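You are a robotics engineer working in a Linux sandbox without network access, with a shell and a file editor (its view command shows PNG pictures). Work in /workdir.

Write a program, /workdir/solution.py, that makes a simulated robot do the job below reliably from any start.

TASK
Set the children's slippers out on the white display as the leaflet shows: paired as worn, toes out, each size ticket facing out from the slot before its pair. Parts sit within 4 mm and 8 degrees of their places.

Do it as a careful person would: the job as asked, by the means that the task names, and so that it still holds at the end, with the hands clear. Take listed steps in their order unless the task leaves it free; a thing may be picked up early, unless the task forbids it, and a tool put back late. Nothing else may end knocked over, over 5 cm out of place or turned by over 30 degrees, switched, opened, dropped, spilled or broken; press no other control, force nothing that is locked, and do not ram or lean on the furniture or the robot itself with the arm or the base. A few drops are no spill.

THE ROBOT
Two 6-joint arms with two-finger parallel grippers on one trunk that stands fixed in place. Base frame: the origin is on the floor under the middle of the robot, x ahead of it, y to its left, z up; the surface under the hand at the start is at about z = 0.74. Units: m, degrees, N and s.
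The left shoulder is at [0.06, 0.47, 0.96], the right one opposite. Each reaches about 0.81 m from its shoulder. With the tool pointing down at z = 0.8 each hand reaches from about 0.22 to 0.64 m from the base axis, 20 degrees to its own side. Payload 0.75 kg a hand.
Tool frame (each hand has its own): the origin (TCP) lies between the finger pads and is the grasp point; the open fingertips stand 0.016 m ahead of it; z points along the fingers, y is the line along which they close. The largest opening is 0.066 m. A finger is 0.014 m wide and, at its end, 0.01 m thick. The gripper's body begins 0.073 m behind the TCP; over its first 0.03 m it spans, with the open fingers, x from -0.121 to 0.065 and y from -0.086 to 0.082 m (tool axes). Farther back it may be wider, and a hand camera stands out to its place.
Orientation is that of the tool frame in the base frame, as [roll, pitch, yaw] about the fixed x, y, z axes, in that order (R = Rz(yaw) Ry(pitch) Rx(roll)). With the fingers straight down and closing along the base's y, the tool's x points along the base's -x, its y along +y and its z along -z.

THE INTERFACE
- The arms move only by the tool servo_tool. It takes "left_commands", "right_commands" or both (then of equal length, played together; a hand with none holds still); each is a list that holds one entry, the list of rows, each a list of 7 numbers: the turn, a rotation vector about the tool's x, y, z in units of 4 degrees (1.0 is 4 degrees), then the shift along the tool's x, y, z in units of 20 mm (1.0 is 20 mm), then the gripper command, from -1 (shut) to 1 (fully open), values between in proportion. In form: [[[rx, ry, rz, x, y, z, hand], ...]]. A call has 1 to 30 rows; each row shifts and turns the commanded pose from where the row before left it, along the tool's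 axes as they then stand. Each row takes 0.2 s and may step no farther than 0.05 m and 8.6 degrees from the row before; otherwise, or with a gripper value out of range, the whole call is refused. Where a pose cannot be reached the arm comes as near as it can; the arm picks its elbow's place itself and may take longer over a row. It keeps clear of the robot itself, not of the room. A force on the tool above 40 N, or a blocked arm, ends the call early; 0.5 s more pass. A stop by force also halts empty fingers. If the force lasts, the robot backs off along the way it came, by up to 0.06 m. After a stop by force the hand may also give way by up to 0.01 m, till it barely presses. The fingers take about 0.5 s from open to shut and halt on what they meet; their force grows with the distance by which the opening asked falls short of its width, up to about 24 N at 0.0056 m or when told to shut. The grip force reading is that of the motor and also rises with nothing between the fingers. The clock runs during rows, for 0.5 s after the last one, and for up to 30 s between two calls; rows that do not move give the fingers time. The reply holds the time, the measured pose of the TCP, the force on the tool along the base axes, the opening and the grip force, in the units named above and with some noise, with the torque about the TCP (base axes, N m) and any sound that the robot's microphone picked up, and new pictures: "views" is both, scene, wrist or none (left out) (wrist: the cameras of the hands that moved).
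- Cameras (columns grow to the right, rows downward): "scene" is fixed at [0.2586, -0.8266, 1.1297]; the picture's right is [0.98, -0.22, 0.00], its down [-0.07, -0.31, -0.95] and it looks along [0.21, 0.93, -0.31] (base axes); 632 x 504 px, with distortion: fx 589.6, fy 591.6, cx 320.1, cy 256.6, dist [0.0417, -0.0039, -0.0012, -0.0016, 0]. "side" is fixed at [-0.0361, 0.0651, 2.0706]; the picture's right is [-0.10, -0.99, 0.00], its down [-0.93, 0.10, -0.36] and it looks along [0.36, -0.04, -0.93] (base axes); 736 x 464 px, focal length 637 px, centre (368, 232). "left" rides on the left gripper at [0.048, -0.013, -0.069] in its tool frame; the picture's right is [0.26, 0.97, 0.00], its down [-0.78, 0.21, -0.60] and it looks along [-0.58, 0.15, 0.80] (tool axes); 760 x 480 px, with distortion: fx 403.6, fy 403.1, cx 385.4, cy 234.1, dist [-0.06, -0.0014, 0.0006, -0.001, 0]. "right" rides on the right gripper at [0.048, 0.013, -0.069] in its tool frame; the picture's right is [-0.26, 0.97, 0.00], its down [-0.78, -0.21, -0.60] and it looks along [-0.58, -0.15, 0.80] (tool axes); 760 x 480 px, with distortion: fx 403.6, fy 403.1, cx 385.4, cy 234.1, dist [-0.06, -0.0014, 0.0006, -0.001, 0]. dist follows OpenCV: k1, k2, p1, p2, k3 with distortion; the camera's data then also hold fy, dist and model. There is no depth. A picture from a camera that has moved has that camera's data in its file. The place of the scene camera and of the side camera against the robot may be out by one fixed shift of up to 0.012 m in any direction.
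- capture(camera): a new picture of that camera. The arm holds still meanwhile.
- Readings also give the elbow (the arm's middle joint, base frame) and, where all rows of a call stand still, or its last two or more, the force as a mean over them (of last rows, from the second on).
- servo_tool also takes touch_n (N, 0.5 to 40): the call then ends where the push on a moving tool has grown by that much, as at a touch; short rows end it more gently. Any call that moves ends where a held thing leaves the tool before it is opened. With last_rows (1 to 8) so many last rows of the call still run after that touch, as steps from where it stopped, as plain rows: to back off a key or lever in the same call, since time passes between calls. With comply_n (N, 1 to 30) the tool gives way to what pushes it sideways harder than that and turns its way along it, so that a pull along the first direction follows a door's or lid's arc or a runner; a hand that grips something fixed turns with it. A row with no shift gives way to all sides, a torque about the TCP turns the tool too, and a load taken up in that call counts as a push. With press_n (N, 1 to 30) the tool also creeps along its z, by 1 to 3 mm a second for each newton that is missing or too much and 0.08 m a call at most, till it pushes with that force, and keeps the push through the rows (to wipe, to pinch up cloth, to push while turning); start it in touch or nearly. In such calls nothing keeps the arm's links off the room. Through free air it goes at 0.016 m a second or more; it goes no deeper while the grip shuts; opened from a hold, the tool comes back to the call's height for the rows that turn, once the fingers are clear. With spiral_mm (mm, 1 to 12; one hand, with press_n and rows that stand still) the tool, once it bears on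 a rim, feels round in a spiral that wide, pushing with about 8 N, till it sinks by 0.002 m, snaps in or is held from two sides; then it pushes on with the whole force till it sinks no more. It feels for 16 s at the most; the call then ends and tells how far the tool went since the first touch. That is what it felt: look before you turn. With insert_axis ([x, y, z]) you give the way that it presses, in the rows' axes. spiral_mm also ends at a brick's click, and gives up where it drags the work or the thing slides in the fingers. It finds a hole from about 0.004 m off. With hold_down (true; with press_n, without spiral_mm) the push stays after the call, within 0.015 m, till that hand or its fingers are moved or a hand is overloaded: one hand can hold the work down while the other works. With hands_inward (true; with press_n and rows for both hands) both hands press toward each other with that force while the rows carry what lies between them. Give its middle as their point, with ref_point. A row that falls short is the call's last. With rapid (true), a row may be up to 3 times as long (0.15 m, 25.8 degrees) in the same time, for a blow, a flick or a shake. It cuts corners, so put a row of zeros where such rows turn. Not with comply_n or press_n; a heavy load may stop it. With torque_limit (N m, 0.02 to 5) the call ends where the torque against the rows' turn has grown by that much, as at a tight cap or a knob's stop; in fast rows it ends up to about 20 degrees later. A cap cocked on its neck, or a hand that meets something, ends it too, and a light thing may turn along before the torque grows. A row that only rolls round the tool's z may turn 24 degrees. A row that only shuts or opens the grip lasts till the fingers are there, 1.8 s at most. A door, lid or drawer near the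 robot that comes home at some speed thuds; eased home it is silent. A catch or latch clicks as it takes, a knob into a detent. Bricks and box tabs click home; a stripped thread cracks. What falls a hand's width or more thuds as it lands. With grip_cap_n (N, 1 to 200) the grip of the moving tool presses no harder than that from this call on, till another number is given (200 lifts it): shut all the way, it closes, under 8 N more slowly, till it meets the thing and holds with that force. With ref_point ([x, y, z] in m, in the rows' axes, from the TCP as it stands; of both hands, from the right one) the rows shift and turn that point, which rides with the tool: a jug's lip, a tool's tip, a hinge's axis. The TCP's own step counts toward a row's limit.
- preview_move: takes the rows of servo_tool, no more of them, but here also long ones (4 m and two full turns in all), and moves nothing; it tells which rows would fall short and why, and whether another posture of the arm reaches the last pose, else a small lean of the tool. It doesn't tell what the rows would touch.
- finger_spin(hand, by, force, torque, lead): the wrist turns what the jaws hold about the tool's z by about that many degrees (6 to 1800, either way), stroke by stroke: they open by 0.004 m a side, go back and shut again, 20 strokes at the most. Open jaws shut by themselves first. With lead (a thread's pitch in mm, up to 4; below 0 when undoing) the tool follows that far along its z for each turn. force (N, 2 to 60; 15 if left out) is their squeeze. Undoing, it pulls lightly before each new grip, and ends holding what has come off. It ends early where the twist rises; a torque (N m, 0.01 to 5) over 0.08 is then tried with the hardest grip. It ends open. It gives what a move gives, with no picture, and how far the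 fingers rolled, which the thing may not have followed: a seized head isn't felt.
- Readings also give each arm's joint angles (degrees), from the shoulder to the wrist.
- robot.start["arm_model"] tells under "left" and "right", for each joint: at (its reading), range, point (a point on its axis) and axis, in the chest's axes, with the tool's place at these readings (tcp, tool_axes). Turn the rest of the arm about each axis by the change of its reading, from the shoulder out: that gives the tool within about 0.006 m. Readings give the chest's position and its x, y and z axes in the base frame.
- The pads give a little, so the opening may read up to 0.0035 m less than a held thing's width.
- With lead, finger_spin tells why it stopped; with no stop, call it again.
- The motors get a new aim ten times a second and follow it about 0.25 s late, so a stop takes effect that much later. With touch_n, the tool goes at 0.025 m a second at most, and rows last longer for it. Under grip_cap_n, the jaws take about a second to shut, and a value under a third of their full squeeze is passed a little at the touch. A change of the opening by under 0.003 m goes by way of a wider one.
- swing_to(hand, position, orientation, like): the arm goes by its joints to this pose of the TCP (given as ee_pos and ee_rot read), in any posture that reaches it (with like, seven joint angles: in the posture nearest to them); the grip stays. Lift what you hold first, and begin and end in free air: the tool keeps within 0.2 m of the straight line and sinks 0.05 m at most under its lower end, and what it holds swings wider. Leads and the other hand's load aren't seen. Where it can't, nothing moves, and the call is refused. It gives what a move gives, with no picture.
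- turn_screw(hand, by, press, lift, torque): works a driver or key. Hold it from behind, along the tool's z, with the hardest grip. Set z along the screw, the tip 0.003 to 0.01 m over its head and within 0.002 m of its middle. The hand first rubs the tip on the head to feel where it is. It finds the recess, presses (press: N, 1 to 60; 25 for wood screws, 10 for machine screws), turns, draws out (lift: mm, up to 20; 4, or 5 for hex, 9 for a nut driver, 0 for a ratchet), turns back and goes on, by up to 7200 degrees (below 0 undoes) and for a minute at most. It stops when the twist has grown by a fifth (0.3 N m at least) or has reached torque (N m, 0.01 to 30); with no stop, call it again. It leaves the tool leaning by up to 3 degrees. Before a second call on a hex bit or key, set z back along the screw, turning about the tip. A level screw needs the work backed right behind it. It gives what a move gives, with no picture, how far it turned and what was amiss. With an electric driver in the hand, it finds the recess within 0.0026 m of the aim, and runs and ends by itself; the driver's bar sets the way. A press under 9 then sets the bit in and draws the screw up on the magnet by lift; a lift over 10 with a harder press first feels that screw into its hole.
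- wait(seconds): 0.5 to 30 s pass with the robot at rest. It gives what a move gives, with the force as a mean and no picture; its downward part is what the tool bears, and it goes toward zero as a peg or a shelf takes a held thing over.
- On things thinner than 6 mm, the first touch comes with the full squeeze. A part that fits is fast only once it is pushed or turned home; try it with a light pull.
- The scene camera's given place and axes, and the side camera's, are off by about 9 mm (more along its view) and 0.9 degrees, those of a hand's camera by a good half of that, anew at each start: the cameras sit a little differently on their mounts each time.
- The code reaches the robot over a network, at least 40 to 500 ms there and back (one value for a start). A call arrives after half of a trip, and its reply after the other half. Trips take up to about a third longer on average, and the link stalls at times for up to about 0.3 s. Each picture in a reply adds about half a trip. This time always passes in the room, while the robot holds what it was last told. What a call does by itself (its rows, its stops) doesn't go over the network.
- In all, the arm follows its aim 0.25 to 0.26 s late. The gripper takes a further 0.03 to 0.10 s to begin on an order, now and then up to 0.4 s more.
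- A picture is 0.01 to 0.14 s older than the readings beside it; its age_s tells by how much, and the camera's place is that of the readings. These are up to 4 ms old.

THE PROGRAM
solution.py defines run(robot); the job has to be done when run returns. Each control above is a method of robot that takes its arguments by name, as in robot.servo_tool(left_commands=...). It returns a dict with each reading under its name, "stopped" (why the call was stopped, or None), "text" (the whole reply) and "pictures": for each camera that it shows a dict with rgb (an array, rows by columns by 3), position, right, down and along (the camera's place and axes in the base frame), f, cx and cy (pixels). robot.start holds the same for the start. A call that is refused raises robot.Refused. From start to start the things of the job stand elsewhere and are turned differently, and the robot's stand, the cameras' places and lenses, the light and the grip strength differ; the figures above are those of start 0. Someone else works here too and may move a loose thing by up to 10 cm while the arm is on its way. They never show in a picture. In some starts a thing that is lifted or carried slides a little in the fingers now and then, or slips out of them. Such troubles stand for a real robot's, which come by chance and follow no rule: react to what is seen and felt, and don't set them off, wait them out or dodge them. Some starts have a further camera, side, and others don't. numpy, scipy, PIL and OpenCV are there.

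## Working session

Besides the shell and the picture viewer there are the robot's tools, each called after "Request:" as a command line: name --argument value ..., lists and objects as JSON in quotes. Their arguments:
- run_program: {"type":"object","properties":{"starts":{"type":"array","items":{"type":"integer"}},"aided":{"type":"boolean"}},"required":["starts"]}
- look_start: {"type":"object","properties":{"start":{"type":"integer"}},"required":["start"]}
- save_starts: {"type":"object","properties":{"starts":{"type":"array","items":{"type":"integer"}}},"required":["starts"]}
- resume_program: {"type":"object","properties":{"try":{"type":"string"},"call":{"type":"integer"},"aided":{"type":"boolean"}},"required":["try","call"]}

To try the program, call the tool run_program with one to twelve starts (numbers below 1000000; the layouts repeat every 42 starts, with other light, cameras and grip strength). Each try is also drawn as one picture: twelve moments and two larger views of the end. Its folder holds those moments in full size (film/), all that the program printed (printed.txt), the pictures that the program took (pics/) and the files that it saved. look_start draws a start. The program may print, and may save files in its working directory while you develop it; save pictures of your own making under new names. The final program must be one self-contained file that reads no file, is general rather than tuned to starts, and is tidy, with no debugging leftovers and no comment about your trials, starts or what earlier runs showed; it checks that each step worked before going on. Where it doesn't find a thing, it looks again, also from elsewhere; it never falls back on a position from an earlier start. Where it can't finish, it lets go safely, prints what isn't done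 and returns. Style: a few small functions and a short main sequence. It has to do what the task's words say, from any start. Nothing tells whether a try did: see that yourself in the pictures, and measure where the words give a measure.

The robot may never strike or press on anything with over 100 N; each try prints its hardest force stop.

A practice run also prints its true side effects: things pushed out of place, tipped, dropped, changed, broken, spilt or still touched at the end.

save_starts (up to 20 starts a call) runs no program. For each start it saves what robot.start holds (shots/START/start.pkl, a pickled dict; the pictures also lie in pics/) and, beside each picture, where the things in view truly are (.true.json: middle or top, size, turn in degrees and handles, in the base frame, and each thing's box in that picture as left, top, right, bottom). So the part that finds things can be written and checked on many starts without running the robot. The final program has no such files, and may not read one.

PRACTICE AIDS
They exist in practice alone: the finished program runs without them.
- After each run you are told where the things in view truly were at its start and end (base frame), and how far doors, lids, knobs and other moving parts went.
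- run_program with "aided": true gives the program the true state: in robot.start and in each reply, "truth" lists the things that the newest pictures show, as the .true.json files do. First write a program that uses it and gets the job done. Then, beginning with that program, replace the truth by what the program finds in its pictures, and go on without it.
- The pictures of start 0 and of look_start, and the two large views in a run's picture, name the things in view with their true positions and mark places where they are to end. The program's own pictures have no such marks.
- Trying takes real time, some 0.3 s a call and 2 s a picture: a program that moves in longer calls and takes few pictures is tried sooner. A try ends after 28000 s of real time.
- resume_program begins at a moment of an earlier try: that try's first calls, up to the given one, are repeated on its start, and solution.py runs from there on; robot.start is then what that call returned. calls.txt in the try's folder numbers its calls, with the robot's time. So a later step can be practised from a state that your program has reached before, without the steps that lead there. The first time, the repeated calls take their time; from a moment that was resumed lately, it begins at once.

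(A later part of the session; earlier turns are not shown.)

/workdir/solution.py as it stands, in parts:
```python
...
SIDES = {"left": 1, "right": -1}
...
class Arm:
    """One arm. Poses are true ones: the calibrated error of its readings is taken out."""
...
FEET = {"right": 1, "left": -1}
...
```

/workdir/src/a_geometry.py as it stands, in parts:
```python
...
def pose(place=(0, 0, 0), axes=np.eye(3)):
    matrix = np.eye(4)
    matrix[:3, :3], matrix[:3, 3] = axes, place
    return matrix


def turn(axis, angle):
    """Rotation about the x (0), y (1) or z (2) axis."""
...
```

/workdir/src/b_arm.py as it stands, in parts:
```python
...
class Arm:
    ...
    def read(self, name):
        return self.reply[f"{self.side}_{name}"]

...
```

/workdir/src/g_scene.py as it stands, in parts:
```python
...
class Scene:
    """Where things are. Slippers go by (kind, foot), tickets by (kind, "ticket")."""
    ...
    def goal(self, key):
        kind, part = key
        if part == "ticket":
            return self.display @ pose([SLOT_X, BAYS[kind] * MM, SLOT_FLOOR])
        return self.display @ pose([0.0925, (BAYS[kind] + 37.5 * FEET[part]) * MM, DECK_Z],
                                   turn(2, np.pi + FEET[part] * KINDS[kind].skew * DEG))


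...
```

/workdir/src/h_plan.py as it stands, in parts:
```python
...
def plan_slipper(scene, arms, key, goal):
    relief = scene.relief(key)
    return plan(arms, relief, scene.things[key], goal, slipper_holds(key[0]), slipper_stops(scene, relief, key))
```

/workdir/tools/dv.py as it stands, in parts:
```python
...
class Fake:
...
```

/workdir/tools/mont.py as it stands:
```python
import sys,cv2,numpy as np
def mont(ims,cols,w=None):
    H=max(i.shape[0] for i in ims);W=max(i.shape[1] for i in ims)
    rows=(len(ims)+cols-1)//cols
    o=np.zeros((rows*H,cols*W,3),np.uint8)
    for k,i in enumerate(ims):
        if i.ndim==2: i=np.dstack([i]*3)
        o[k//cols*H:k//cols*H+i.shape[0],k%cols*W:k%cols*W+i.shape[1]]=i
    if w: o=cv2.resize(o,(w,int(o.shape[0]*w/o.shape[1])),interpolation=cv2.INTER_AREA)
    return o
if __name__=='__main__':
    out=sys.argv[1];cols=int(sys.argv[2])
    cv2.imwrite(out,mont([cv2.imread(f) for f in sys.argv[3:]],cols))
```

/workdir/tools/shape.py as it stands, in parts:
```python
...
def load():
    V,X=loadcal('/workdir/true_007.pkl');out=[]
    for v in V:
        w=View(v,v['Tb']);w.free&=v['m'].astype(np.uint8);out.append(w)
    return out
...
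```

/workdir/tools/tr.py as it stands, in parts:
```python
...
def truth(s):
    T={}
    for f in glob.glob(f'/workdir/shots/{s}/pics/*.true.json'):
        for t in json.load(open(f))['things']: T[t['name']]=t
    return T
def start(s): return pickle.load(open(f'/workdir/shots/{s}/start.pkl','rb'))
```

```bash
cd /workdir; cat src/d_things.py src/e_ways.py src/f_survey.py
```

```text
# ---------------------------------------------------------------- the things

# Shape of a right slipper in mm, toe along x: length, sole height, degrees that it is askew when
# set straight, squareness of the section at heel and vamp, then half widths and heights at the stations below.
Kind = namedtuple("Kind", "length sole skew square widths heights")
WIDTH_STATIONS = [-1, -0.7, -0.35, 0, 0.35, 0.7, 1]
HEIGHT_STATIONS = [-1, -0.75, -0.4, -0.24, -0.12, 0.15, 0.5, 0.8, 1]
KINDS = {
    "pink": Kind(139, 10, -3, (3.1, 2.7), (26.4, 27.3, 26.2, 26.8, 30.5, 33.5, 30.8),
                 (19, 18, 22.2, 32.4, 41.9, 38.8, 33.9, 33.5, 29)),
    "purple": Kind(150, 7, -2.5, (3.0, 2.7), (29.4, 30.6, 28.0, 29.2, 33.5, 37.7, 34.1),
                   (51.4, 48.3, 43.5, 43.8, 47.4, 42.9, 39.9, 39.1, 35.3)),
    "black": Kind(161, 10, -1.8, (3.1, 2.3), (30.4, 32.4, 28.3, 30.1, 34.6, 39.4, 36.2),
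                  (55.7, 51.4, 45, 46.4, 50.3, 47, 43.8, 42.5, 39.3)),
    "grey": Kind(172, 12.5, -0.8, (5.1, 2.7), (36.5, 36.1, 30.2, 32.0, 36.7, 39.8, 37.3),
                 (75.2, 66.3, 54.8, 55.3, 56.4, 53.4, 46, 44.4, 42)),
}
FEET = {"right": 1, "left": -1}


def slipper_rings(kind, foot, stations=45, around=28):
    along = -np.cos(np.linspace(0.03, np.pi - 0.03, stations))[:, None]
    angle = (np.arange(around) + 0.5) * 2 * np.pi / around
    cos, sin = np.cos(angle), np.sin(angle)
    power = np.where(sin > 0, 2 / np.interp(along, [-0.3, 0], kind.square), 0.45)
    width = (1 - along ** 2) ** 0.42 * PchipInterpolator(WIDTH_STATIONS, kind.widths)(along)
    dome = (1 - along ** 2) ** 0.3 * (PchipInterpolator(HEIGHT_STATIONS, kind.heights)(along) - kind.sole)
    y = width * np.sign(cos) * np.abs(cos) ** power + FEET[foot] * 1.4 * np.maximum(along - 0.3, 0) ** 2
    z = kind.sole + np.where(sin > 0, dome, -kind.sole) * np.abs(sin) ** power
    return np.dstack([np.broadcast_to(along * kind.length / 2, y.shape), y, z]) * MM


SLIPPERS = {(kind, foot): Loft(slipper_rings(KINDS[kind], foot)) for kind in KINDS for foot in FEET}
SKINS = {(kind, foot): slipper_rings(KINDS[kind], foot, 120, 100).reshape(-1, 3) for kind, foot in SLIPPERS}
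DISC = np.array([-0.036, 0.0, 0.013])  # green in a right slipper, red in a left one
# Log colours against the white of the deck.
SLIPPER_COLOURS = {"pink": (-0.06, -0.31, -0.27), "purple": (-0.78, -0.81, -0.7),
                   "black": (-1.31, -1.35, -1.39), "grey": (-0.42, -0.44, -0.44)}
TICKET_COLOURS = {"pink": (-0.52, -0.85, -0.79), "purple": (-0.84, -1.02, -0.66),
                  "black": (-1.63, -1.71, -1.71), "grey": (-0.92, -0.96, -0.94)}


def block(low, high):
    """Points on the top of a box given in mm."""
    return grid(*(np.linspace(a, b, int((b - a) / 2) + 2) for a, b in zip(low[:2], high[:2])), [high[2]]) * MM


def framed(middle, half, band, weights):
    """Patches that rate a rectangle against the band round it."""
    (a, b), weights = half, np.array(weights, float)
    patches = [((-a, -b), (a, b), 4), ((-a - band, -b), (-a, b), -1), ((a, -b), (a + band, b), -1),
               ((-a, -b - band), (a, -b), -1), ((-a, b), (a, b + band), -1)]
    return [(np.add(low, middle), np.add(high, middle), share * weights) for low, high, share in patches]


# The display's frame: on the table under the middle of its front face, x to the back.
DECK_Z, SLOT_X, SLOT_TOP, SLOT_FLOOR = 0.029, -0.0068, 0.018, 0.004
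BAYS = {"pink": 237, "purple": 79, "black": -79, "grey": -237}
DIVIDERS = (-316, -158, 0, 158, 316)
LEAFLET = np.array([[x, y, min(280, 1.73 * (x - 200))] for x, y in grid(range(200, 400, 2), range(-280, 280, 2))]) * MM
DISPLAY_TOP = np.vstack([block((0, -317.5), (185, 317.5, 29)), block((185, -317.5), (190, 317.5, 57.5)), LEAFLET]
                        + [block((2, y - 1.5), (185, y + 1.5, 38)) for y in DIVIDERS]
                        + [block((-12.6, y - 30), (0, y + 30, 18)) for y in BAYS.values()])
DISPLAY_PATTERN = framed((92, 0), (92, 317), 24, (1, 0, 0)) + framed((204, 0), (8, 312), 16, (1, -1, 0))
SLOT_LINES = {kind: [[(0, y + 30, 18.2), (-12.6, y + 30, 18.2), (-12.6, y - 30, 18.2), (0, y - 30, 18.2)],
                     rim((-9.1, y - 25.9), (-4.6, y + 25.9), 17.9)[::-1]] for kind, y in BAYS.items()}
DECK_LINES = [rim((1.9, y - 1.4), (182, y + 1.4), 37.9) for y in DIVIDERS] + [
    [(0, 317.5, 29), (0, -317.5, 29)],
    [(185.4, y, z) for y, z in ((-309.4, 40.4), (309.4, 40.4), (309.4, 56.3), (-309.4, 56.3), (-309.4, 40.4))]]
DISPLAY_EDGES = Wire(DECK_LINES + sum(SLOT_LINES.values(), []), 6)

# The tray's frame: on the table under its middle, y along it.
TRAY_FLOOR, TRAY_INSIDE = 0.004, np.array([0.0935, 0.396])
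TRAY_TOP = np.vstack([block((x - 2, -400), (x + 2, 400, 26)) for x in (-95.5, 95.5)]
                     + [block((-97.5, y - 2), (97.5, y + 2, 26)) for y in (-398, 398)]
                     + [block((-97.5, -400), (97.5, 400, 4))])
TRAY_PATTERN = framed((0, 0), (97, 400), 16, (1, 0, -1))
TRAY_EDGES = Wire([rim((-97.5, -400), (97.5, 400), 26), rim((-93.5, -396), (93.5, 396), 26)[::-1]], 8)

# Other things stand beyond the tray's ends.
NEIGHBOURS = np.vstack([block((-150, 420), (100, 600, 35)), block((-150, -700), (500, -500, 62))])

# A ticket's frame: in the middle of its lower edge, the print toward -x. The holder's is turned alike.
TICKET = Card((3, 50, 42), ((-21.3, 14.6), (21.3, 27.1)))
TICKET_TOP = block((-1.5, -25), (1.5, 25, 42))
TICKET_GROUND = grid([-1.5], [-22, -20, -18, 18, 20, 22], [30, 33, 36, 39]) * MM
HOLDER_SLOTS = [pose([x * MM, 0, 0.006]) for x in (-54, -18, 18, 54)]
HOLDER_TOP = np.vstack([block((-72, -40), (72, 40, 6))] + [block((x - 6, -30), (x + 6, 30, 20)) for x in (-54, -18, 18, 54)])
HOLDER_PATTERN = framed((-10, 0), (72, 40), 16, (1, 0, -1))
HOLDER_EDGES = Wire([rim((-72, -40), (72, 40), 6)] + [rim((x - 6.3, -30), (x + 6.3, 30), 20) for x in (-54, -18, 18, 54)], 3)

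# What may stand on the table before anything has been seen.
CLUTTER = np.array([[x, y, np.clip(TABLE_Z + 1.73 * (x - 0.685), 0.82, 1.03)]
                    for x, y in grid(np.arange(0.26, 1.0, 0.005), np.arange(-0.85, 0.85, 0.005))])


class Relief:
    """A map of how high the things on the table stand."""
    CORNER, CELL, SHAPE = np.array([0.0, -0.9]), 0.0025, (440, 720)

    def __init__(self, clouds):
        heights = np.full(self.SHAPE, TABLE_Z, np.float32)
        for points in clouds:
            np.maximum.at(heights, self.cells(points), points[:, 2].astype(np.float32))
        self.tight = cv2.morphologyEx(heights, cv2.MORPH_CLOSE, np.ones((3, 3)))
        self.wide = cv2.dilate(heights, np.ones((7, 7)))

    def cells(self, points):
        return tuple(np.clip((points[:, :2] - self.CORNER) / self.CELL, 0, np.array(self.SHAPE) - 1).astype(int).T)

    def clearance(self, frame, points, wide=False):
        points = apply(frame, points)
        return (points[:, 2] - (self.wide if wide else self.tight)[self.cells(points)]).min()

    def in_sight(self, points, eye):
        along = points[:, None] + unit(eye - points)[:, None] * np.arange(0.005, 0.11, 0.005)[:, None]
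        along = along.reshape(-1, 3)
        return (along[:, 2] > self.tight[self.cells(along)] - 0.001).reshape(len(points), 21).all(1)


# ---------------------------------------------------------------- getting about

HEADROOM = 0.026
Shot = namedtuple("Shot", "arm picture joints opening")


def raised(arm, tool, height):
    """The pose lifted, and drawn in toward the shoulder if the arm needs that."""
    inward = unit((arm.shoulder - tool[:3, 3]) * [1, 1, 0])
    options = [moved(tool, height * (UP + share * inward)) for share in (0, 0.08, 0.16, 0.3, 0.6)]
    return next((option for option in options if arm.reaches(option)), None)


def backed(tool, distance=0.07):
    return tool @ pose([0, 0, -distance])


def find_way(arm, relief, start, end, points):
    """The lowest free way, up, across and down, for the gripper and its load, or None."""
    for first, last in sorted(itertools.product((0, 0.03, 0.05, 0.07, 0.09, 0.12, 0.18), repeat=2), key=sum):
        up, over = raised(arm, start, first) if first else start, raised(arm, end, last) if last else end
        if up is None or over is None or min(relief.clearance(tool, points, wide=True) for tool in (up, over)) < HEADROOM:
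            continue
        middle = arm.sweep(up, over)
        if all(relief.clearance(tool, points, wide=True) >= HEADROOM for tool in middle):
            return (between(start, up) + [up] if first else []) + middle + ([over] + between(over, end) if last else [])
    return None


def travel(arm, relief, goal, load=()):
    way = find_way(arm, relief, arm.tool, goal, np.vstack([gripper_points(arm.opening), *load]))
    if way is None:
        raise Trouble(f"no free way for the {arm.side} arm")
    arm.lead = np.zeros(6)
    arm.go(way)


def take_shot(arm):
    return Shot(arm, arm.robot.capture(camera=arm.side)["pictures"][arm.side], arm.joints(), arm.read("grip_width"))


def develop(shot):
    """The view of a shot, placed by the arm's calibration, with the fingers taken out."""
    arm, given = shot.arm, camera_frame(shot.picture)
    view = View(shot.picture, arm.camera(shot.joints, given, arm.errors))
    view.shade -= arm.white
    view.tool = arm.correction(shot.joints, arm.errors) @ given @ inv(arm.lens_mount)
    for finger in finger_points(shot.opening):
        view.hide(apply(view.tool, finger))
    return view


def look(arm):
    return develop(take_shot(arm))


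def aim_camera(arm, target, distance, slant, bearing, roll):
    """The tool pose that shows the target a little above the fingers.

    The camera stands off by slant toward bearing; roll is where its picture's foot points.
    """
    along = -turn(2, bearing) @ turn(1, slant) @ UP
    right = unit(np.cross(turn(2, roll)[:, 0], along))
    axes = np.c_[right, np.cross(along, right), along] @ turn(0, -8 * DEG)
    return pose(target - distance * along, axes) @ inv(arm.lens_mount)


def viewpoints(arm, relief, frame, distance):
    """Tool poses that look down on a thing along its length, the steep and near ones first."""
    target, now = frame[:3, 3] + 0.025 * UP, arm.inverse(arm.tool)
    toward, found, points = arm.shoulder - target, [], gripper_points(FULL_OPENING)
    for slant, roll in grid(np.arange(0, 60, 10) * DEG, np.arange(0, 360, 20) * DEG):
        tool = aim_camera(arm, target, distance, slant, np.arctan2(toward[1], toward[0]), heading(frame) + roll)
        if arm.reaches(tool) and relief.clearance(tool, points, wide=True) > HEADROOM:
            found.append((4 * slant + abs(np.sin(roll)) + 0.5 * np.abs(arm.inverse(tool) - now).max(), len(found), tool))
    return [tool for _, _, tool in sorted(found)]


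def look_at(arm, relief, frame, distance=0.21):
    choices = viewpoints(arm, relief, frame, distance)
    if not choices:
        raise Trouble(f"the {arm.side} arm has no view of that place")
    arm.opening = FULL_OPENING
    travel(arm, relief, choices[0])
    arm.go([], rest=2)
    return look(arm)


# ---------------------------------------------------------------- survey and calibration

# For the right arm, mirrored for the left: target x, y and distance in cm, slant, bearing, roll.
SURVEY = [(42, -42, 28, 0, 0, 0), (60, -36, 30, 30, 180, 0), (53, -35, 26, 26, 270, 330), (42, -35, 26, 30, 300, 210),
          (46, -30, 26, 30, 210, 150), (42, -30, 28, 0, 0, 90), (42, -20, 26, 30, 0, 150), (50, -10, 26, 30, 120, 180),
          (42, 0, 26, 30, 180, 120), (60, -15, 30, 30, 180, 330), (42, -18, 28, 0, 0, 330), (42, -6, 28, 0, 0, 270),
          (60, 3, 30, 30, 200, 270)]
ERROR_SPREAD = np.r_[np.full(6, 1.5 * DEG), np.full(3, 0.006), np.full(3, 0.5 * DEG)]


def park(arm, relief):
    travel(arm, relief, pose([0.28, 0.54 * SIDES[arm.side], 1.03], POINTING_DOWN))


def survey(arm):
    """Shots of the table from many postures."""
    relief, mirror, shots = Relief([CLUTTER]), -SIDES[arm.side], []
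    for x, y, distance, slant, bearing, roll in SURVEY:
        target = np.array([x, mirror * y, 77]) / 100
        travel(arm, relief, aim_camera(arm, target, distance / 100, slant * DEG, mirror * bearing * DEG, mirror * roll * DEG))
        arm.go([], rest=2)
        shots.append(take_shot(arm))
    park(arm, relief)
    return shots


def features(view):
    """Directions, in the camera's axes, of the distinct spots of a picture, and what they look like."""
    grey = (255 * (view.rgb.mean(2) / 255) ** 0.7).astype(np.uint8)
    spots, marks = cv2.SIFT_create(1200, contrastThreshold=0.015).detectAndCompute(grey, None)
    slopes = view.slopes(np.array([spot.pt for spot in spots]) - 0.25)
    return unit(np.c_[slopes, np.ones(len(spots))]), np.sqrt(marks / marks.sum(1, keepdims=True))


def common_spots(views, found, most=80):
    """Pairs of directions toward spots that look alike in two views and lie at about the same place."""
    (rays, marks), (other_rays, other_marks) = found
    likeness = marks @ other_marks.T
    best, (runner_up, winner) = likeness.argmax(1), np.partition(likeness, -2, axis=1)[:, -2:].T
    pairs = np.stack([rays, other_rays[best]], 1)
    places = [view.on_level(pairs[:, k] @ view.frame[:3, :3].T, 0.78) for k, view in enumerate(views)]
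    good = ((1 - winner < 0.64 * (1 - runner_up)) & (likeness.argmax(0)[best] == np.arange(len(best)))
            & (norm(rays - other_rays[best], axis=1) > 0.02) & (norm(places[0] - places[1], axis=1) < 0.09))
    return pairs[np.flatnonzero(good)[np.argsort(-winner[good])[:most * (good.sum() >= 8)]]]


def calibrate(arms, shots):
    """Sets the errors of both arms so that the rays to each common spot meet."""
    views, given = [develop(shot) for shot in shots], [camera_frame(shot.picture) for shot in shots]
    found, index, rays = [features(view) for view in views], [], []
    for i, j in itertools.combinations(range(len(shots)), 2):
        rays.append(common_spots((views[i], views[j]), (found[i], found[j])))
        index += [(i, j)] * len(rays[-1])
    index, rays = np.array(index), np.vstack(rays)

    def misses(errors):
        errors = dict(zip(arms, errors.reshape(2, -1) * ERROR_SPREAD))
        frames = np.array([shot.arm.camera(shot.joints, frame, errors[shot.arm]) for shot, frame in zip(shots, given)])
        one, other = np.einsum("nkij,nkj->kni", frames[index, :3, :3], rays)
        base = frames[index[:, 1], :3, 3] - frames[index[:, 0], :3, 3]
        planes = np.cross(base, one), np.cross(base, other)
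        return np.sum(planes[0] * other, 1) / norm(np.hstack(planes), axis=1)

    errors = np.zeros(24)
    for scale in np.geomspace(0.05, 0.002, 14):
        miss = misses(errors)
        slopes = np.array([misses(errors + 1e-4 * step) - miss for step in np.eye(24)]) / 1e-4
        weighted = slopes / (scale ** 2 + miss ** 2) / 10
        errors -= np.linalg.solve(weighted @ slopes.T + np.eye(24), weighted @ miss + errors)
    for arm, found in zip(arms, errors.reshape(2, -1)):
        arm.errors = found * ERROR_SPREAD
    return np.median(np.abs(misses(errors)))
```

```bash
cd /workdir; cat src/g_scene.py src/h_plan.py dev1.py tools/dv.py tools/tr.py; cat /tmp/k.py
```

```text
# ---------------------------------------------------------------- finding things

SEEN = 0.6  # the least support for a thing that counts as found


class Scene:
    """Where things are. Slippers go by (kind, foot), tickets by (kind, "ticket")."""

    def __init__(self):
        self.display = self.tray = self.holder = None
        self.things = {}

    def relief(self, without=None):
        clouds = [apply(frame, SKINS.get(key, TICKET_TOP)) for key, frame in self.things.items() if key != without]
        fixtures = (self.display, DISPLAY_TOP), (self.tray, TRAY_TOP), (self.tray, NEIGHBOURS), (self.holder, HOLDER_TOP)
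        return Relief(clouds + [apply(frame, points) for frame, points in fixtures if frame is not None])

    def standing(self, place, yaw):
        """The pose of a thing that stands there: on the deck, in the tray or on the table."""
        x, y, _ = apply(inv(self.display), place)
        if 0 < x < 0.185 and abs(y) < 0.317:
            base, level = self.display, DECK_Z
        else:
            inside = np.all(np.abs(apply(inv(self.tray), place)[:2]) < TRAY_INSIDE)
            base, level = self.tray, TRAY_FLOOR * inside
        return base @ pose([*apply(inv(base), place)[:2], level], turn(2, yaw - heading(base)))

    def goal(self, key):
        kind, part = key
        if part == "ticket":
            return self.display @ pose([SLOT_X, BAYS[kind] * MM, SLOT_FLOOR])
        return self.display @ pose([0.0925, (BAYS[kind] + 37.5 * FEET[part]) * MM, DECK_Z],
                                   turn(2, np.pi + FEET[part] * KINDS[kind].skew * DEG))


def nearest(views, place, count):
    """The views that show a place best: steep and from close by."""
    showing = [view for view in views if view.sample(place[None, None])[1].all()]
    return sorted(showing, key=lambda view: norm((view.eye - place) * [2, 2, 1]))[:count]


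def best_fit(shape, starts, views, reaches, relief=None, spread=STANDING):
    return max((fit(shape, start, views, reaches, relief, spread) for start in starts), key=lambda found: found.support)


def colour_at(views, points):
    samples = [shade[seen] for shade, seen in (view.sample(points[None]) for view in views)]
    return np.median(np.vstack(samples), axis=0) if sum(map(len, samples)) > 8 else None


def kind_of(colour, colours):
    """The kind whose colour is nearest, if any is near; the hue counts for more than the light."""
    errors = {kind: colour - other for kind, other in colours.items()}
    gaps = {kind: abs(error.mean()) + 2.5 * norm(error - error.mean()) for kind, error in errors.items()}
    return min(gaps, key=gaps.get) if min(gaps.values()) < 0.5 else None


def is_slipper(key, found, views):
    colour = colour_at(views, apply(found.frame, SLIPPERS[key].points[22:34, 3:11].reshape(-1, 3)))
    return found.support > SEEN and colour is not None and kind_of(colour, SLIPPER_COLOURS) == key[0]


def find_fixture(views, picture, pattern, edges, yaws, relief=None):
    seed = search(picture, pattern, yaws * DEG)
    starts = [seed @ pose(shift * MM) for shift in grid((-10, 0, 10), (-5, 5), [0])]
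    found = best_fit(edges, starts, views, (8, 5, 3), relief, STANDING * [1, 1, 3, 1, 1, 1])
    return fit(edges, found.frame, views, (3, 2, 1.5), relief, STANDING * [1, 1, 3, 2, 2, 1])


def discs(scene, views, foot):
    """Places where the coloured mark of this foot shows."""
    places = []
    for view in views:
        red, green, blue = np.moveaxis(view.shade, 2, 0)
        mask = green - np.maximum(red, blue) > 0.13 if foot == "right" else 2 * np.minimum(red - green, 1) - np.abs(green - blue) > 0.85
        mask = cv2.morphologyEx(mask.astype(np.uint8) & view.free, cv2.MORPH_CLOSE, np.ones((7, 7)))
        _, _, boxes, middles = cv2.connectedComponentsWithStats(mask)
        for (_, _, width, height, area), ray in zip(boxes[1:], view.rays(middles)[1:]):
            place = view.on_level(ray[None], 0.77)[0]
            place = view.on_level(ray[None], scene.standing(place, 0)[2, 3] + DISC[2])[0]
            pixel = norm(place - view.eye) / view.lens[0, 0] / MM
            if area * pixel ** 2 > 45 and max(width, height) * pixel < 34 and ray[2] < -0.7 and place[0] < scene.display[0, 3] + 0.19:
                places.append((area * pixel ** 2, place))
    kept = []
    for _, place in sorted(places, key=lambda entry: -entry[0]):
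        if all(norm(place - other) > 0.025 for other in kept):
            kept.append(place)
    return kept


def slipper_at(scene, views, key, disc, relief):
    """The best fit of a slipper that has its mark at this place."""
    shape, views = SLIPPERS[key], nearest(views, disc, 5)
    starts = [scene.standing(disc - turn(2, yaw) @ DISC, yaw) for yaw in np.arange(0, 360, 15) * DEG]
    rough = sorted((fit(shape, start, views[:2], (12, 6), relief) for start in starts), key=lambda found: -found.support)
    return best_fit(shape, [found.frame for found in rough[:3]], views, (8, 5, 3, 2), relief)


def track(scene, key, views, reaches=(7, 4, 2.5, 1.5)):
    """Corrects the place of a thing from new views, and tells whether it was there."""
    shape, relief = SLIPPERS.get(key, TICKET), scene.relief(key)
    found = fit(shape, scene.things[key], views, reaches, relief)
    there = is_slipper(key, found, views) if key in SLIPPERS else found.support > SEEN
    if there:
        scene.things[key] = found.frame
    return there


def find_slippers(scene, views):
    """Follows the slippers that are known, and seeks the others by their marks."""
    for key in SLIPPERS:
        if key in scene.things and not track(scene, key, nearest(views, scene.things[key][:3, 3] + 0.04 * UP, 5)):
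            del scene.things[key]
    relief = scene.relief()
    for foot in FEET:
        missing = [(kind, foot) for kind in KINDS if (kind, foot) not in scene.things]
        taken = [apply(frame, DISC) for key, frame in scene.things.items() if key in SLIPPERS]
        marks = [disc for disc in discs(scene, views, foot) if all(norm(disc - other) > 0.03 for other in taken)]
        fits = [(slipper_at(scene, views, key, disc, relief), key) for key in missing for disc in marks]
        for found, key in sorted(fits, key=lambda entry: -entry[0].support):
            free = all(norm(offset(found.frame, other)[:3]) > 0.04 for other in scene.things.values())
            if key not in scene.things and free and is_slipper(key, found, nearest(views, found.frame[:3, 3], 5)):
                scene.things[key] = found.frame


def find_tickets(scene, views):
    """Seeks the tickets in the holder's and the display's slots."""
    for kind in KINDS:
        scene.things.pop((kind, "ticket"), None)
    relief = scene.relief()
    for start in [scene.holder @ slot for slot in HOLDER_SLOTS] + [scene.goal((kind, "ticket")) for kind in KINDS]:
        near = nearest([view for view in views if apply(inv(start), view.eye)[0] < -0.04], start[:3, 3] + 0.035 * UP, 4)
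        found, colour = fit(TICKET, start, near, (4, 2.5, 1.5), relief), colour_at(near, apply(start, TICKET_GROUND))
        if found.support > SEEN and colour is not None and kind_of(colour, TICKET_COLOURS):
            scene.things[kind_of(colour, TICKET_COLOURS), "ticket"] = found.frame
            relief = scene.relief()


def find_display(scene, arms, shots):
    views = [develop(shot) for shot in shots]
    found = find_fixture(views, mosaic(views, 0.77), DISPLAY_PATTERN, DISPLAY_EDGES, np.arange(-9, 10, 1.5))
    if found.support < 0.7:
        raise Trouble("the display was not found")
    scene.display = found.frame
    deck = apply(scene.display, grid(np.arange(20, 170, 10), np.arange(-300, 300, 10), [DECK_Z / MM]) * MM)
    for arm in arms:
        arm.white += colour_at([view for view, shot in zip(views, shots) if shot.arm is arm], deck)


def find_things(scene, views):
    """Finds all that is loose."""
    picture = mosaic(views, 0.755)
    tray = find_fixture(views, picture, TRAY_PATTERN, TRAY_EDGES, np.arange(-30, 31, 1.5))
    if tray.support < SEEN:
        raise Trouble("the tray was not found")
    scene.tray = tray.frame
    scene.holder = find_fixture(views, picture, HOLDER_PATTERN, HOLDER_EDGES, np.arange(-90, 90, 6)).frame
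    find_slippers(scene, views)
    find_tickets(scene, views)


# ---------------------------------------------------------------- planning

Hold = namedtuple("Hold", "frame opening cost")  # frame: of the tool, in that of the thing
Leg = namedtuple("Leg", "arm hold place")
# Where the fingertips take a slipper (x, z), and its width there; mm.
WAISTS = {"pink": (0, 15, 55), "purple": (0, 21, 58), "black": (-3, 25, 59), "grey": (-10, 29, 59)}
TIP = pose([-0.002, 0, -FINGERTIP])


def slipper_holds(kind):
    """Grips across the waist: from the toe's side or the heel's, pitched that way and leaning aside."""
    x, z, width = np.array(WAISTS[kind]) * MM
    holds = []
    for end, pitch, lean in grid((1, -1), (0, 12, 24, 34, 42), np.arange(-36, 37, 6)):
        if end == 1 or (pitch <= 24 and abs(lean) <= 18):
            slanted = turn(2, np.pi * (end == 1)) @ turn(1, -pitch * DEG) @ POINTING_DOWN
            frame = pose([x + 0.004 * (pitch > 30), 0, 0.018], turn(0, lean * DEG)) @ pose([0, 0, z - 0.018], slanted) @ TIP
            holds.append(Hold(frame, min(width + 0.009, FULL_OPENING), (pitch / 35) ** 2 + (lean / 16) ** 2 + 0.2 * (end < 0)))
    return holds


def usable(arm, relief, place, hold, points):
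    tool = place @ hold.frame
    return (arm.reaches(tool) and arm.reaches(backed(tool))
            and all(relief.clearance(backed(tool, gap), points) > 0.001 for gap in (0, 0.015, 0.035)))


def plan(arms, relief, start, goal, holds, stops):
    """The cheapest legs that bring a thing to its goal, by way of some stops where it is gripped anew."""
    grips = [(arm, hold) for arm in arms for hold in holds]
    points, places = gripper_points(holds[0].opening + 0.002), [start, goal]

    def costs(place):
        return [hold.cost + 3 if usable(arm, relief, place, hold, points) else np.inf for arm, hold in grips]

    table = np.array([costs(place) for place in places])
    if table.max(0).min() > 6 and np.isfinite(table.min(1)).all():
        places += stops
        table = np.vstack([table] + [costs(place) for place in stops])
    legs = np.maximum(table[:, None], table[None])
    totals, before = dijkstra(np.where(np.isfinite(legs.min(2)), legs.min(2), 0), indices=0, return_predecessors=True)
    route, node = [], 1
    while np.isfinite(totals[1]) and node:
        route.insert(0, Leg(*grips[legs[before[node], node].argmin()], places[node]))
        node = before[node]
    return totals[1], route


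def slipper_stops(scene, relief, key):
    """Free places in the tray, with room for the fingers."""
    body = SLIPPERS[key].points[::2].reshape(-1, 3)
    outline = body * [1, 1, 0] + 0.005 * unit(body * [1, 1, 0]) + body * [0, 0.2, 0]
    spots = [scene.tray @ pose([0, y, TRAY_FLOOR], turn(2, yaw)) for y, yaw in grid(np.arange(-0.345, 0.35, 0.015), (0, np.pi))]
    return [spot for spot in spots if relief.clearance(spot, outline) > -0.003]


def plan_slipper(scene, arms, key, goal):
    relief = scene.relief(key)
    return plan(arms, relief, scene.things[key], goal, slipper_holds(key[0]), slipper_stops(scene, relief, key))




import pickle
LOG=[];TRUTH={}
class Spy:
    def __init__(s,robot): s.robot=robot;s.start=s.last=robot.start;s.Refused=robot.Refused;s.tag='';s.note(s.start);LOG.append(dict(s.start,tag='start'))
    def note(s,r):
        for t in (r.get('truth') or []): TRUTH[t['name']]=t
    def servo_tool(s,**k): s.last=s.robot.servo_tool(**k);return s.last
    def wait(s,**k): s.last=s.robot.wait(**k);return s.last
    def capture(s,**k):
        r=s.robot.capture(**k);s.note(r);LOG.append(dict(s.last,pictures=r['pictures'],truth=r.get('truth'),tag=s.tag));return r
def fmt(e): return np.round(np.r_[e[:3]*1e3,np.degrees(e[3:])],1).tolist()
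def save(): pickle.dump(LOG,open('log.pkl','wb'))
import sys,glob,pickle,time,os;sys.path.insert(0,'/workdir/tools')
for f in sorted(glob.glob('/workdir/src/[a-y]_*.py')): exec(compile(open(f).read(),f,'exec'))
exec(open('/workdir/dev0.py').read())
from mont import mont
from tr import truth,start
def gam(im,g=.65): return (255*(im/255.)**g).astype(np.uint8)
def log(run): return pickle.load(open(rdir(run)+'log.pkl','rb'))
class Fake:
    def __init__(s,st): s.start=st
    def capture(s,camera): return s.r
def shots_of(L,st=None):
    R=Fake(L[0] if st is None else start(st));A={h:Arm(R,h) for h in SIDES};out=[]
    for r in L:
        h=next(iter(r['pictures']))
        if h not in A or r['tag']=='start': continue
        a=A[h];a.reply=R.r=r;out.append(take_shot(a));out[-1].picture['r']=r
    return list(A.values()),out
def dev(s):
    v=develop(s);v.r=s.picture['r'];v.tag=v.r['tag'];v.side=s.arm.side;v.shot=s;return v
def replay(L,st=0,errors=ERR0):
    A,S=shots_of(L,st)
    for a in A: a.errors=errors[a.side]
    return [dev(s) for s in S]
def loadrun(run):
    L=log(run);A,S=shots_of(L);f=rdir(run)+'err.pkl'
    if not os.path.exists(f): calibrate(A,S[:26]);pickle.dump([a.errors for a in A],open(f,'wb'))
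    for a,e in zip(A,pickle.load(open(f,'rb'))): a.errors=e
    T={}
    for r in L[:27]:
        for t in r.get('truth') or []: T[t['name']]=t
    return A,[dev(s) for s in S],T
def dots(im,v,P,c=(0,255,255),s=1,o=(0,0)):
    for u in v.project(P): cv2.circle(im,tuple(int(x) for x in np.round((u-o+.5)*s-.5)),0,c,-1)
def bgr(v): return gam(v.rgb[...,::-1]).copy()
def out(ims,cols,w=1520,name='a'): cv2.imwrite(f'/workdir/v/{name}.png',mont(ims,cols,w))
np.set_printoptions(precision=2,suppress=True,linewidth=160)
def rdir(run): return sorted(glob.glob(f'/workdir/runs/{run}*/'),key=len)[0]
U=np.r_[np.full(6,DEG),np.full(3,MM),np.full(3,DEG)]
R17=['017_start7','017_start40','017_start3','017_start36']
import json,glob,pickle,numpy as np
def truth(s):
    T={}
    for f in glob.glob(f'/workdir/shots/{s}/pics/*.true.json'):
        for t in json.load(open(f))['things']: T[t['name']]=t
    return T
def start(s): return pickle.load(open(f'/workdir/shots/{s}/start.pkl','rb'))
exec(open('/workdir/tools/dv.py').read())
def tp(T,k,f):
    t=next(t for n,t in T.items() if k in n and f+'-foot' in n and 'small' in n);return pose([*t['centre'][:2],.744],turn(2,np.radians(t['yaw']-90)))
def fake(s):
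    T=truth(s);S=Scene();t=T['long carton tray'];S.tray=pose([*t['centre'][:2],.74],turn(2,np.radians(t['yaw']+90)))
    S.display=pose(S.tray[:3,3]+[.134,.075,0]);t=T['ticket holder'];S.holder=pose([*t['centre'][:2],.74],turn(2,np.radians(t['yaw']+90)))
    for k in SLIPPERS: S.things[k]=tp(T,*k)
    for k,h in zip(('purple','grey','pink','black'),HOLDER_SLOTS): S.things[k,'ticket']=S.holder@h
    return S,[Arm(Fake(start(s)),h) for h in SIDES]
def hd(h):
    z=h.frame[:3,2];return '%d/%d'%(round(np.degrees(np.arcsin(-z[0]))),round(np.degrees(np.arctan2(z[1],-z[2]))))
if __name__=='__main__':
  for s in eval(sys.argv[1]):
    try: S,A=fake(s)
    except Exception as e: print(s,'no truth');continue
    t=time.time();o=[]
    for pair in (('pink','purple'),('black','grey')):
        todo=[(k,f) for k in pair for f in FEET]
        while todo:
            P={k:plan_slipper(S,A,k,S.goal(k)) for k in todo};k=min(P,key=lambda k:P[k][0]);todo.remove(k)
            o.append(k[0][:2]+k[1][0].upper()+':'+'>'.join(l.arm.side[0]+hd(l.hold) for l in P[k][1])+('' if P[k][1] else 'FAIL'));S.things[k]=S.goal(k)
    print(s,S.tray[:2,3],' '.join(o),round(time.time()-t))
```

View /workdir/start0/pics/000_side.png

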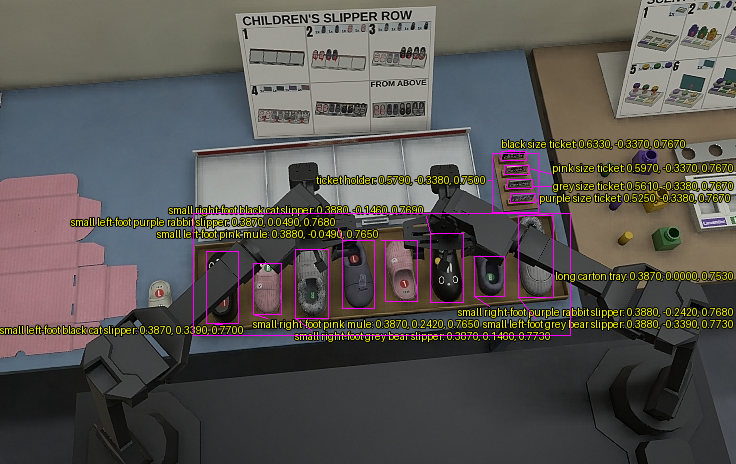

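View /workdir/start0/pics/000_scene.png

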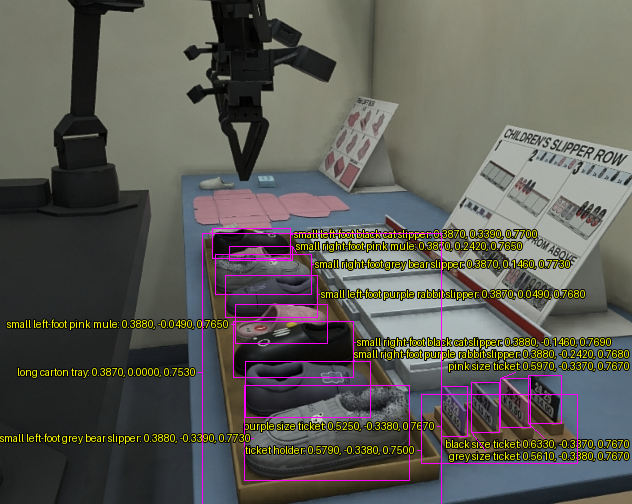

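```bash
cd /workdir; cat dev0.py; python3 -c "
import sys;sys.path.insert(0,'tools')
from tr import *
for s in (0,7):
  for n,t in truth(s).items(): print(s,n,{k:v for k,v in t.items() if k not in('name','box')})
"; ls runs/017_start7; head -c 3000 runs/017_start7/printed.txt; cat start0/pics/000_side.json
```

```text
import pickle
T007=np.array([[0.99993,-0.01169,-0.00075,-0.0025],[0.01169,0.99993,0.00158,-0.00347],[0.00073,-0.00159,1.0,-0.00082],[0,0,0,1.]])
ERR0={'left':np.array([0.01487, -0.003853, 0.010037, -0.012189, 0.032954, -0.021887, 0.000945, -0.006448, -0.008965, 0.001261, 0.001534, -0.001455]),'right':np.array([0.016065, 0.009381, -0.010194, -0.014508, -0.002403, 0.042176, 0.00822, -0.002078, 0.002837, 0.001828, -0.000343, 0.004773])}
DISP0=pose([.5082,.079,.7397],T007[:3,:3])
TRAY0=T007@pose([.387,0,.74])
LOG=[];TRUTH={}
class Spy:
    def __init__(s,robot): s.robot=robot;s.start=s.last=robot.start;s.Refused=robot.Refused;s.note(s.start);s.tag=''
    def note(s,r):
        for t in (r.get('truth') or []): TRUTH[t['name']]=t
    def servo_tool(s,**k): s.last=s.robot.servo_tool(**k);return s.last
    def wait(s,**k): s.last=s.robot.wait(**k);return s.last
    def capture(s,**k):
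        r=s.robot.capture(**k);s.note(r);LOG.append(dict(s.last,pictures=r['pictures'],truth=r.get('truth'),tag=s.tag));return r
def fmt(e): return np.round(np.r_[e[:3]*1e3,np.degrees(e[3:])],1).tolist()
def thing(kind,foot): return next(t for n,t in TRUTH.items() if kind in n and foot+'-foot' in n and 'small' in n)
def slip(kind,foot):
    t=thing(kind,foot);return T007@pose([*t['centre'][:2],t['foot_top_z'][0]],turn(2,np.radians(t['yaw']-90)))
def tell(t): return '%s yaw %s tilt %s z %s'%(t['centre'],t['yaw'],t['tilt'],t['foot_top_z'])
SK={(k,f):slipper_rings(KINDS[k],f,90,60).reshape(-1,3) for k in KINDS for f in FEET}
def world(skip=None): return Relief([apply(DISP0,DISPLAY_TOP),apply(TRAY0,TRAY_TOP)]+[apply(slip(*k),SK[k]) for k in SK if k!=skip])
def begin(robot):
    robot=Spy(robot);A={h:Arm(robot,h) for h in SIDES}
    for h,a in A.items(): a.errors=ERR0[h];a.go(a.sweep(a.tool,pose([.3,.52*SIDES[h],1.05],POINTING_DOWN)))
    robot.capture(camera='side');return robot,A
def save(): pickle.dump(LOG,open('log.pkl','wb'))
def holdat(x,z,pitch,lean): return pose([x*MM,0,.018],turn(0,lean*DEG))@pose([0,0,z*MM-.018],turn(2,np.pi)@turn(1,-pitch*DEG)@POINTING_DOWN)
def tk(kind): return TRUTH[kind+' size ticket']
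def ticket(kind):
    t=tk(kind);return T007@pose([*t['centre'][:2],t['centre'][2]],turn(2,np.radians(t['yaw']+90)))@pose([0,0,-.021])
def edgehold(p):
    return pose([0,0,.028],turn(1,-p*DEG)@POINTING_DOWN)@pose([-.005,0,-.016+.002])
0 small right-foot pink mule {'centre': [0.387, 0.242, 0.765], 'size': [0.058, 0.139, 0.041], 'yaw': -95.0, 'tilt': 0, 'foot_top_z': [0.744, 0.785]}
0 small left-foot pink mule {'centre': [0.388, -0.049, 0.765], 'size': [0.058, 0.139, 0.041], 'yaw': 96.0, 'tilt': 0, 'foot_top_z': [0.744, 0.785]}
0 pink size ticket {'centre': [0.597, -0.337, 0.767], 'size': [0.05, 0.003, 0.042], 'yaw': -90.0, 'tilt': 0, 'foot_top_z': [0.746, 0.788]}
0 small right-foot purple rabbit slipper {'centre': [0.388, -0.242, 0.768], 'size': [0.064, 0.15, 0.047], 'yaw': 85.0, 'tilt': 0, 'foot_top_z': [0.744, 0.791]}
0 small left-foot purple rabbit slipper {'centre': [0.387, 0.049, 0.768], 'size': [0.064, 0.15, 0.047], 'yaw': -86.0, 'tilt': 0, 'foot_top_z': [0.744, 0.791]}
0 purple size ticket {'centre': [0.525, -0.338, 0.767], 'size': [0.05, 0.003, 0.042], 'yaw': -90.0, 'tilt': 0, 'foot_top_z': [0.746, 0.788]}
0 small right-foot black cat slipper {'centre': [0.388, -0.146, 0.769], 'size': [0.067, 0.161, 0.051], 'yaw': -93.0, 'tilt': 0, 'foot_top_z': [0.744, 0.795]}
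0 small left-foot black cat slipper {'centre': [0.387, 0.339, 0.77], 'size': [0.067, 0.161, 0.051], 'yaw': 94.0, 'tilt': 0, 'foot_top_z': [0.744, 0.795]}
0 black size ticket {'centre': [0.633, -0.337, 0.767], 'size': [0.05, 0.003, 0.042], 'yaw': -90.0, 'tilt': 0, 'foot_top_z': [0.746, 0.788]}
0 small right-foot grey bear slipper {'centre': [0.387, 0.146, 0.773], 'size': [0.07, 0.172, 0.058], 'yaw': 88.0, 'tilt': 0, 'foot_top_z': [0.744, 0.802]}
0 small left-foot grey bear slipper {'centre': [0.388, -0.339, 0.773], 'size': [0.07, 0.172, 0.058], 'yaw': -88.0, 'tilt': 0, 'foot_top_z': [0.744, 0.802]}
0 grey size ticket {'centre': [0.561, -0.338, 0.767], 'size': [0.05, 0.003, 0.042], 'yaw': -90.0, 'tilt': 0, 'foot_top_z': [0.746, 0.788]}
0 long carton tray {'centre': [0.387, 0.0, 0.753], 'size': [0.8, 0.195, 0.026], 'yaw': -90.0, 'tilt': 0, 'foot_top_z': [0.74, 0.766]}
0 ticket holder {'centre': [0.579, -0.338, 0.75], 'size': [0.08, 0.144, 0.02], 'yaw': -90.0, 'tilt': 0, 'foot_top_z': [0.74, 0.76]}
7 small right-foot pink mule {'centre': [0.431, 0.302, 0.765], 'size': [0.058, 0.139, 0.041], 'yaw': -96.0, 'tilt': 0, 'foot_top_z': [0.744, 0.785]}
7 small left-foot pink mule {'centre': [0.428, 0.011, 0.765], 'size': [0.058, 0.139, 0.041], 'yaw': 95.0, 'tilt': 0, 'foot_top_z': [0.744, 0.785]}
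7 pink size ticket {'centre': [0.645, -0.292, 0.767], 'size': [0.05, 0.003, 0.042], 'yaw': -101.0, 'tilt': 0, 'foot_top_z': [0.746, 0.788]}
7 small right-foot purple rabbit slipper {'centre': [0.426, -0.182, 0.768], 'size': [0.064, 0.15, 0.047], 'yaw': 84.0, 'tilt': 0, 'foot_top_z': [0.744, 0.791]}
7 small left-foot purple rabbit slipper {'centre': [0.429, 0.109, 0.768], 'size': [0.064, 0.15, 0.047], 'yaw': -87.0, 'tilt': 0, 'foot_top_z': [0.744, 0.791]}
7 purple size ticket {'centre': [0.574, -0.277, 0.767], 'size': [0.05, 0.003, 0.042], 'yaw': -101.0, 'tilt': 0, 'foot_top_z': [0.746, 0.788]}
7 small right-foot black cat slipper {'centre': [0.427, -0.086, 0.769], 'size': [0.067, 0.161, 0.051], 'yaw': -94.0, 'tilt': 0, 'foot_top_z': [0.744, 0.795]}
7 small left-foot black cat slipper {'centre': [0.419, 0.391, 0.77], 'size': [0.067, 0.161, 0.051], 'yaw': 88.0, 'tilt': 0, 'foot_top_z': [0.744, 0.795]}
7 black size ticket {'centre': [0.68, -0.299, 0.767], 'size': [0.05, 0.003, 0.042], 'yaw': -101.0, 'tilt': 0, 'foot_top_z': [0.746, 0.788]}
7 small right-foot grey bear slipper {'centre': [0.43, 0.206, 0.773], 'size': [0.07, 0.172, 0.058], 'yaw': 87.0, 'tilt': 0, 'foot_top_z': [0.744, 0.802]}
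7 small left-foot grey bear slipper {'centre': [0.425, -0.279, 0.773], 'size': [0.07, 0.172, 0.058], 'yaw': -89.0, 'tilt': 0, 'foot_top_z': [0.744, 0.802]}
7 grey size ticket {'centre': [0.61, -0.284, 0.767], 'size': [0.05, 0.003, 0.042], 'yaw': -101.0, 'tilt': 0, 'foot_top_z': [0.746, 0.788]}
7 long carton tray {'centre': [0.428, 0.06, 0.753], 'size': [0.8, 0.195, 0.026], 'yaw': -91.0, 'tilt': 0, 'foot_top_z': [0.74, 0.766]}
7 red-dot baby slipper {'centre': [0.41, 0.525, 0.756], 'size': [0.052, 0.113, 0.032], 'yaw': -87.0, 'tilt': 0, 'foot_top_z': [0.74, 0.772]}
7 ticket holder {'centre': [0.627, -0.288, 0.75], 'size': [0.08, 0.144, 0.02], 'yaw': -101.0, 'tilt': 0, 'foot_top_z': [0.74, 0.76]}
7 pink gift box right inner wall {'centre': [0.453, 0.609, 0.741], 'handles': [[0.453, 0.587, 0.741]], 'moves': 'turns', 'axis': [-1.0, 0.0, 0.0], 'pivot': [0.453, 0.639, 0.741], 'now': 0.0, 'shut_open': [90.0, 0.0]}
calls.txt
err.pkl
film
film.png
log.pkl
pics
printed.txt
solution.py
wall 1797849194.1905918 145.89245700836182 179.2
{"position": [-0.0361, 0.0651, 2.0706], "right": [-0.1023, -0.9948, 0.0], "down": [-0.9266, 0.0953, -0.3638], "along": [0.3619, -0.0372, -0.9315], "f": 637.4, "cx": 368.0, "cy": 232.0, "age_s": 0.048}
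```

```bash
cd /workdir; cat > tools/fk.py <<'EOF'
exec(open('/workdir/tools/dv.py').read())
def tp(T,k,f):
    t=next((t for n,t in T.items() if k in n and f+'-foot' in n and 'small' in n),None);return t and pose([*t['centre'][:2],.744],turn(2,np.radians(t['yaw']-90)))
ORDER=[('black','left'),('pink','right'),('grey','right'),('purple','left'),('pink','left'),('black','right'),('purple','right'),('grey','left')]
def fake(s,off=(.134,.075)):
    T=truth(s);S=Scene();P=[tp(T,*k) for k in ORDER];Y=np.linspace(.339,-.339,8);ok=[i for i in range(8) if P[i] is not None]
    t=T.get('long carton tray')
    if t: S.tray=pose([*t['centre'][:2],.74],turn(2,np.radians(t['yaw']+90)))
    else:
        sl=np.median([(P[i][0,3]-P[j][0,3])/(Y[i]-Y[j]) for i in ok for j in ok if i<j])
        S.tray=pose([np.median([P[i][0,3]-sl*Y[i] for i in ok]),np.median([P[i][1,3]-Y[i] for i in ok]),.74],turn(2,-sl))
    S.display=pose(S.tray[:3,3]+[*off,0])
    names=('purple','grey','pink','black');k=next(k for k in names if k+' size ticket' in T);t=T[k+' size ticket']
    S.holder=pose([*t['centre'][:2],.746],turn(2,np.radians(t['yaw']+90)))@inv(HOLDER_SLOTS[names.index(k)])
    for i,k in enumerate(ORDER): S.things[k]=P[i] if P[i] is not None else S.tray@pose([0,Y[i],.004],turn(2,np.pi*(0,1,0,1,0,1,0,1)[i]))
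    for k,h in zip(names,HOLDER_SLOTS): S.things[k,'ticket']=S.holder@h
    return S,[Arm(Fake(start(s)),h) for h in SIDES]
def hd(h):
    z=h.frame[:3,2];return '%d/%d'%(round(np.degrees(np.arcsin(-z[0]))),round(np.degrees(np.arctan2(z[1],-z[2]))))
EOF
cat > /tmp/k.py <<'EOF'
exec(open('/workdir/tools/fk.py').read())
for s in eval(sys.argv[1]):
    S,A=fake(s)
    t=time.time();o=[]
    for pair in (('pink','purple'),('black','grey')):
        todo=sorted([(k,f) for k in pair for f in FEET],key=lambda k:abs(S.goal(k)[1,3]))
        while todo:
            for k in todo:
                P=plan_slipper(S,A,k,S.goal(k))
                if P[1]: break
            todo.remove(k)
            o.append(k[0][:2]+k[1][0].upper()+':'+'>'.join(l.arm.side[0]+hd(l.hold) for l in P[1])+('' if P[1] else 'FAIL'));S.things[k]=S.goal(k)
    print(s,S.tray[:2,3],' '.join(o),round(time.time()-t),flush=True)
EOF
python3 - <<'EOF'
exec(open('/workdir/tools/fk.py').read())
print(np.array([[s,*fake(s)[0].tray[:2,3]*1e3] for s in range(42)]).astype(int).tolist())
d=pickle.load(open('sc17.pkl','rb'));print(type(d))
for k,v in (d.items() if isinstance(d,dict) else enumerate(d)):
    print(k,type(v))
print(start(0)['arm_model']['left'])
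EOF
(OMP_NUM_THREADS=1 python3 /tmp/k.py "[0,7,21,27]" & OMP_NUM_THREADS=1 python3 /tmp/k.py "[36,40,15,3]"; wait)
```

```text
[[0, 387, 0], [1, 379, -37], [2, 376, 2], [3, 387, -1], [4, 375, 23], [5, 377, -26], [6, 386, -75], [7, 428, 60], [8, 375, -36], [9, 375, -4], [10, 369, 43], [11, 366, 23], [12, 392, 1], [13, 393, -4], [14, 389, 0], [15, 368, -96], [16, 382, 25], [17, 371, 4], [18, 384, 1], [19, 373, -52], [20, 382, 43], [21, 439, 64], [22, 370, 16], [23, 380, -82], [24, 383, 23], [25, 377, 54], [26, 386, 1], [27, 416, 5], [28, 370, 4], [29, 381, -35], [30, 375, 4], [31, 393, -50], [32, 370, -54], [33, 382, 15], [34, 376, -1], [35, 376, 19], [36, 433, 6], [37, 383, 11], [38, 389, 17], [39, 371, 0], [40, 387, 93], [41, 370, 70]]
<class 'dict'>
017_start7 <class 'dict'>
017_start40 <class 'dict'>
017_start3 <class 'dict'>
017_start36 <class 'dict'>
{'at': [52.16, 17.68, 0.0, 67.43, 0.15, 95.88, 51.89], 'range': [[-175.0, 175.0], [-104.0, 70.0], [0.0, 0.0], [2.0, 178.0], [-175.0, 175.0], [-105.0, 126.0], [-175.0, 175.0]], 'point': [[0.06, 0.47, -0.048], [0.06, 0.47, 0.0], [0.06, 0.47, 0.0], [0.1507, 0.3533, 0.2678], [0.2729, 0.1959, 0.2848], [0.3341, 0.1172, 0.2934], [0.3327, 0.1185, 0.1886]], 'axis': [[0.0, 0.0, -1.0], [0.7897, 0.6135, 0.0], [0.0, 0.0, 0.0], [0.7897, 0.6135, 0.0], [-0.6112, 0.7868, -0.0854], [0.7899, 0.6133, -0.0026], [0.0126, -0.012, 0.9999]], 'slides': [False, False, False, False, False, False, False], 'tcp': [0.3316, 0.1196, 0.0937], 'tool_axes': [[-0.9999, 0.0041, 0.0118], [0.0042, 0.9999, 0.0119], [-0.0118, 0.012, -0.9999]]}
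36 [0.43 0.01] puL:l34/0 puR:r12/-6>l24/0 piL:r0/0>l12/0 piR:l12/0 grR:l0/0>r34/-6 grL:r24/0 blR:FAIL blL:FAIL 8
40 [0.39 0.09] puL:l12/0 puR:r12/-24>l0/0 piL:l0/0 piR:l0/0 grR:l0/0>r34/-12 blL:l34/6 grL:r24/0 blR:l24/0 6
0 [0.39 0.  ] puL:l24/0 puR:r12/0>l12/0 piL:l12/-12 piR:l0/0 blR:r0/0>l34/6 blL:l0/0>r34/-6 grR:l0/0>r24/0 grL:r12/0 18
15 [ 0.37 -0.1 ] puL:l34/6 puR:r0/0>l24/0 piL:r0/0>l12/0 piR:l0/0 blR:r24/-6 blL:l0/0>r12/0 grR:r12/12 grL:r0/0 9
7 [0.43 0.06] puL:l24/0 puR:r24/-12>l12/0 piL:l12/-12 piR:l12/0 blL:l42/24 grR:l0/0>r42/-12 blR:l34/6 grL:r34/0 9
21 [0.44 0.06] puL:l24/0 puR:r0/0>r34/-12>l12/6 piL:l12/-12 piR:l12/0 blL:l0/0>l42/30 grR:l0/0>r42/-18 blR:l34/6 grL:r34/0 9
3 [ 0.39 -0.  ] puL:l24/0 puR:r12/0>l12/0 piL:l12/-12 piR:l0/0 blR:r0/0>l42/0 blL:l0/0>r34/-6 grR:l0/0>r24/0 grL:r12/0 16
27 [0.42 0.01] puL:l24/6 puR:r12/0>l12/6 piL:r0/0>l12/0 piR:l12/0 blL:l0/0>r42/-12 blR:r0/0>l42/12 grR:l0/0>r34/0 grL:r24/0 13
```

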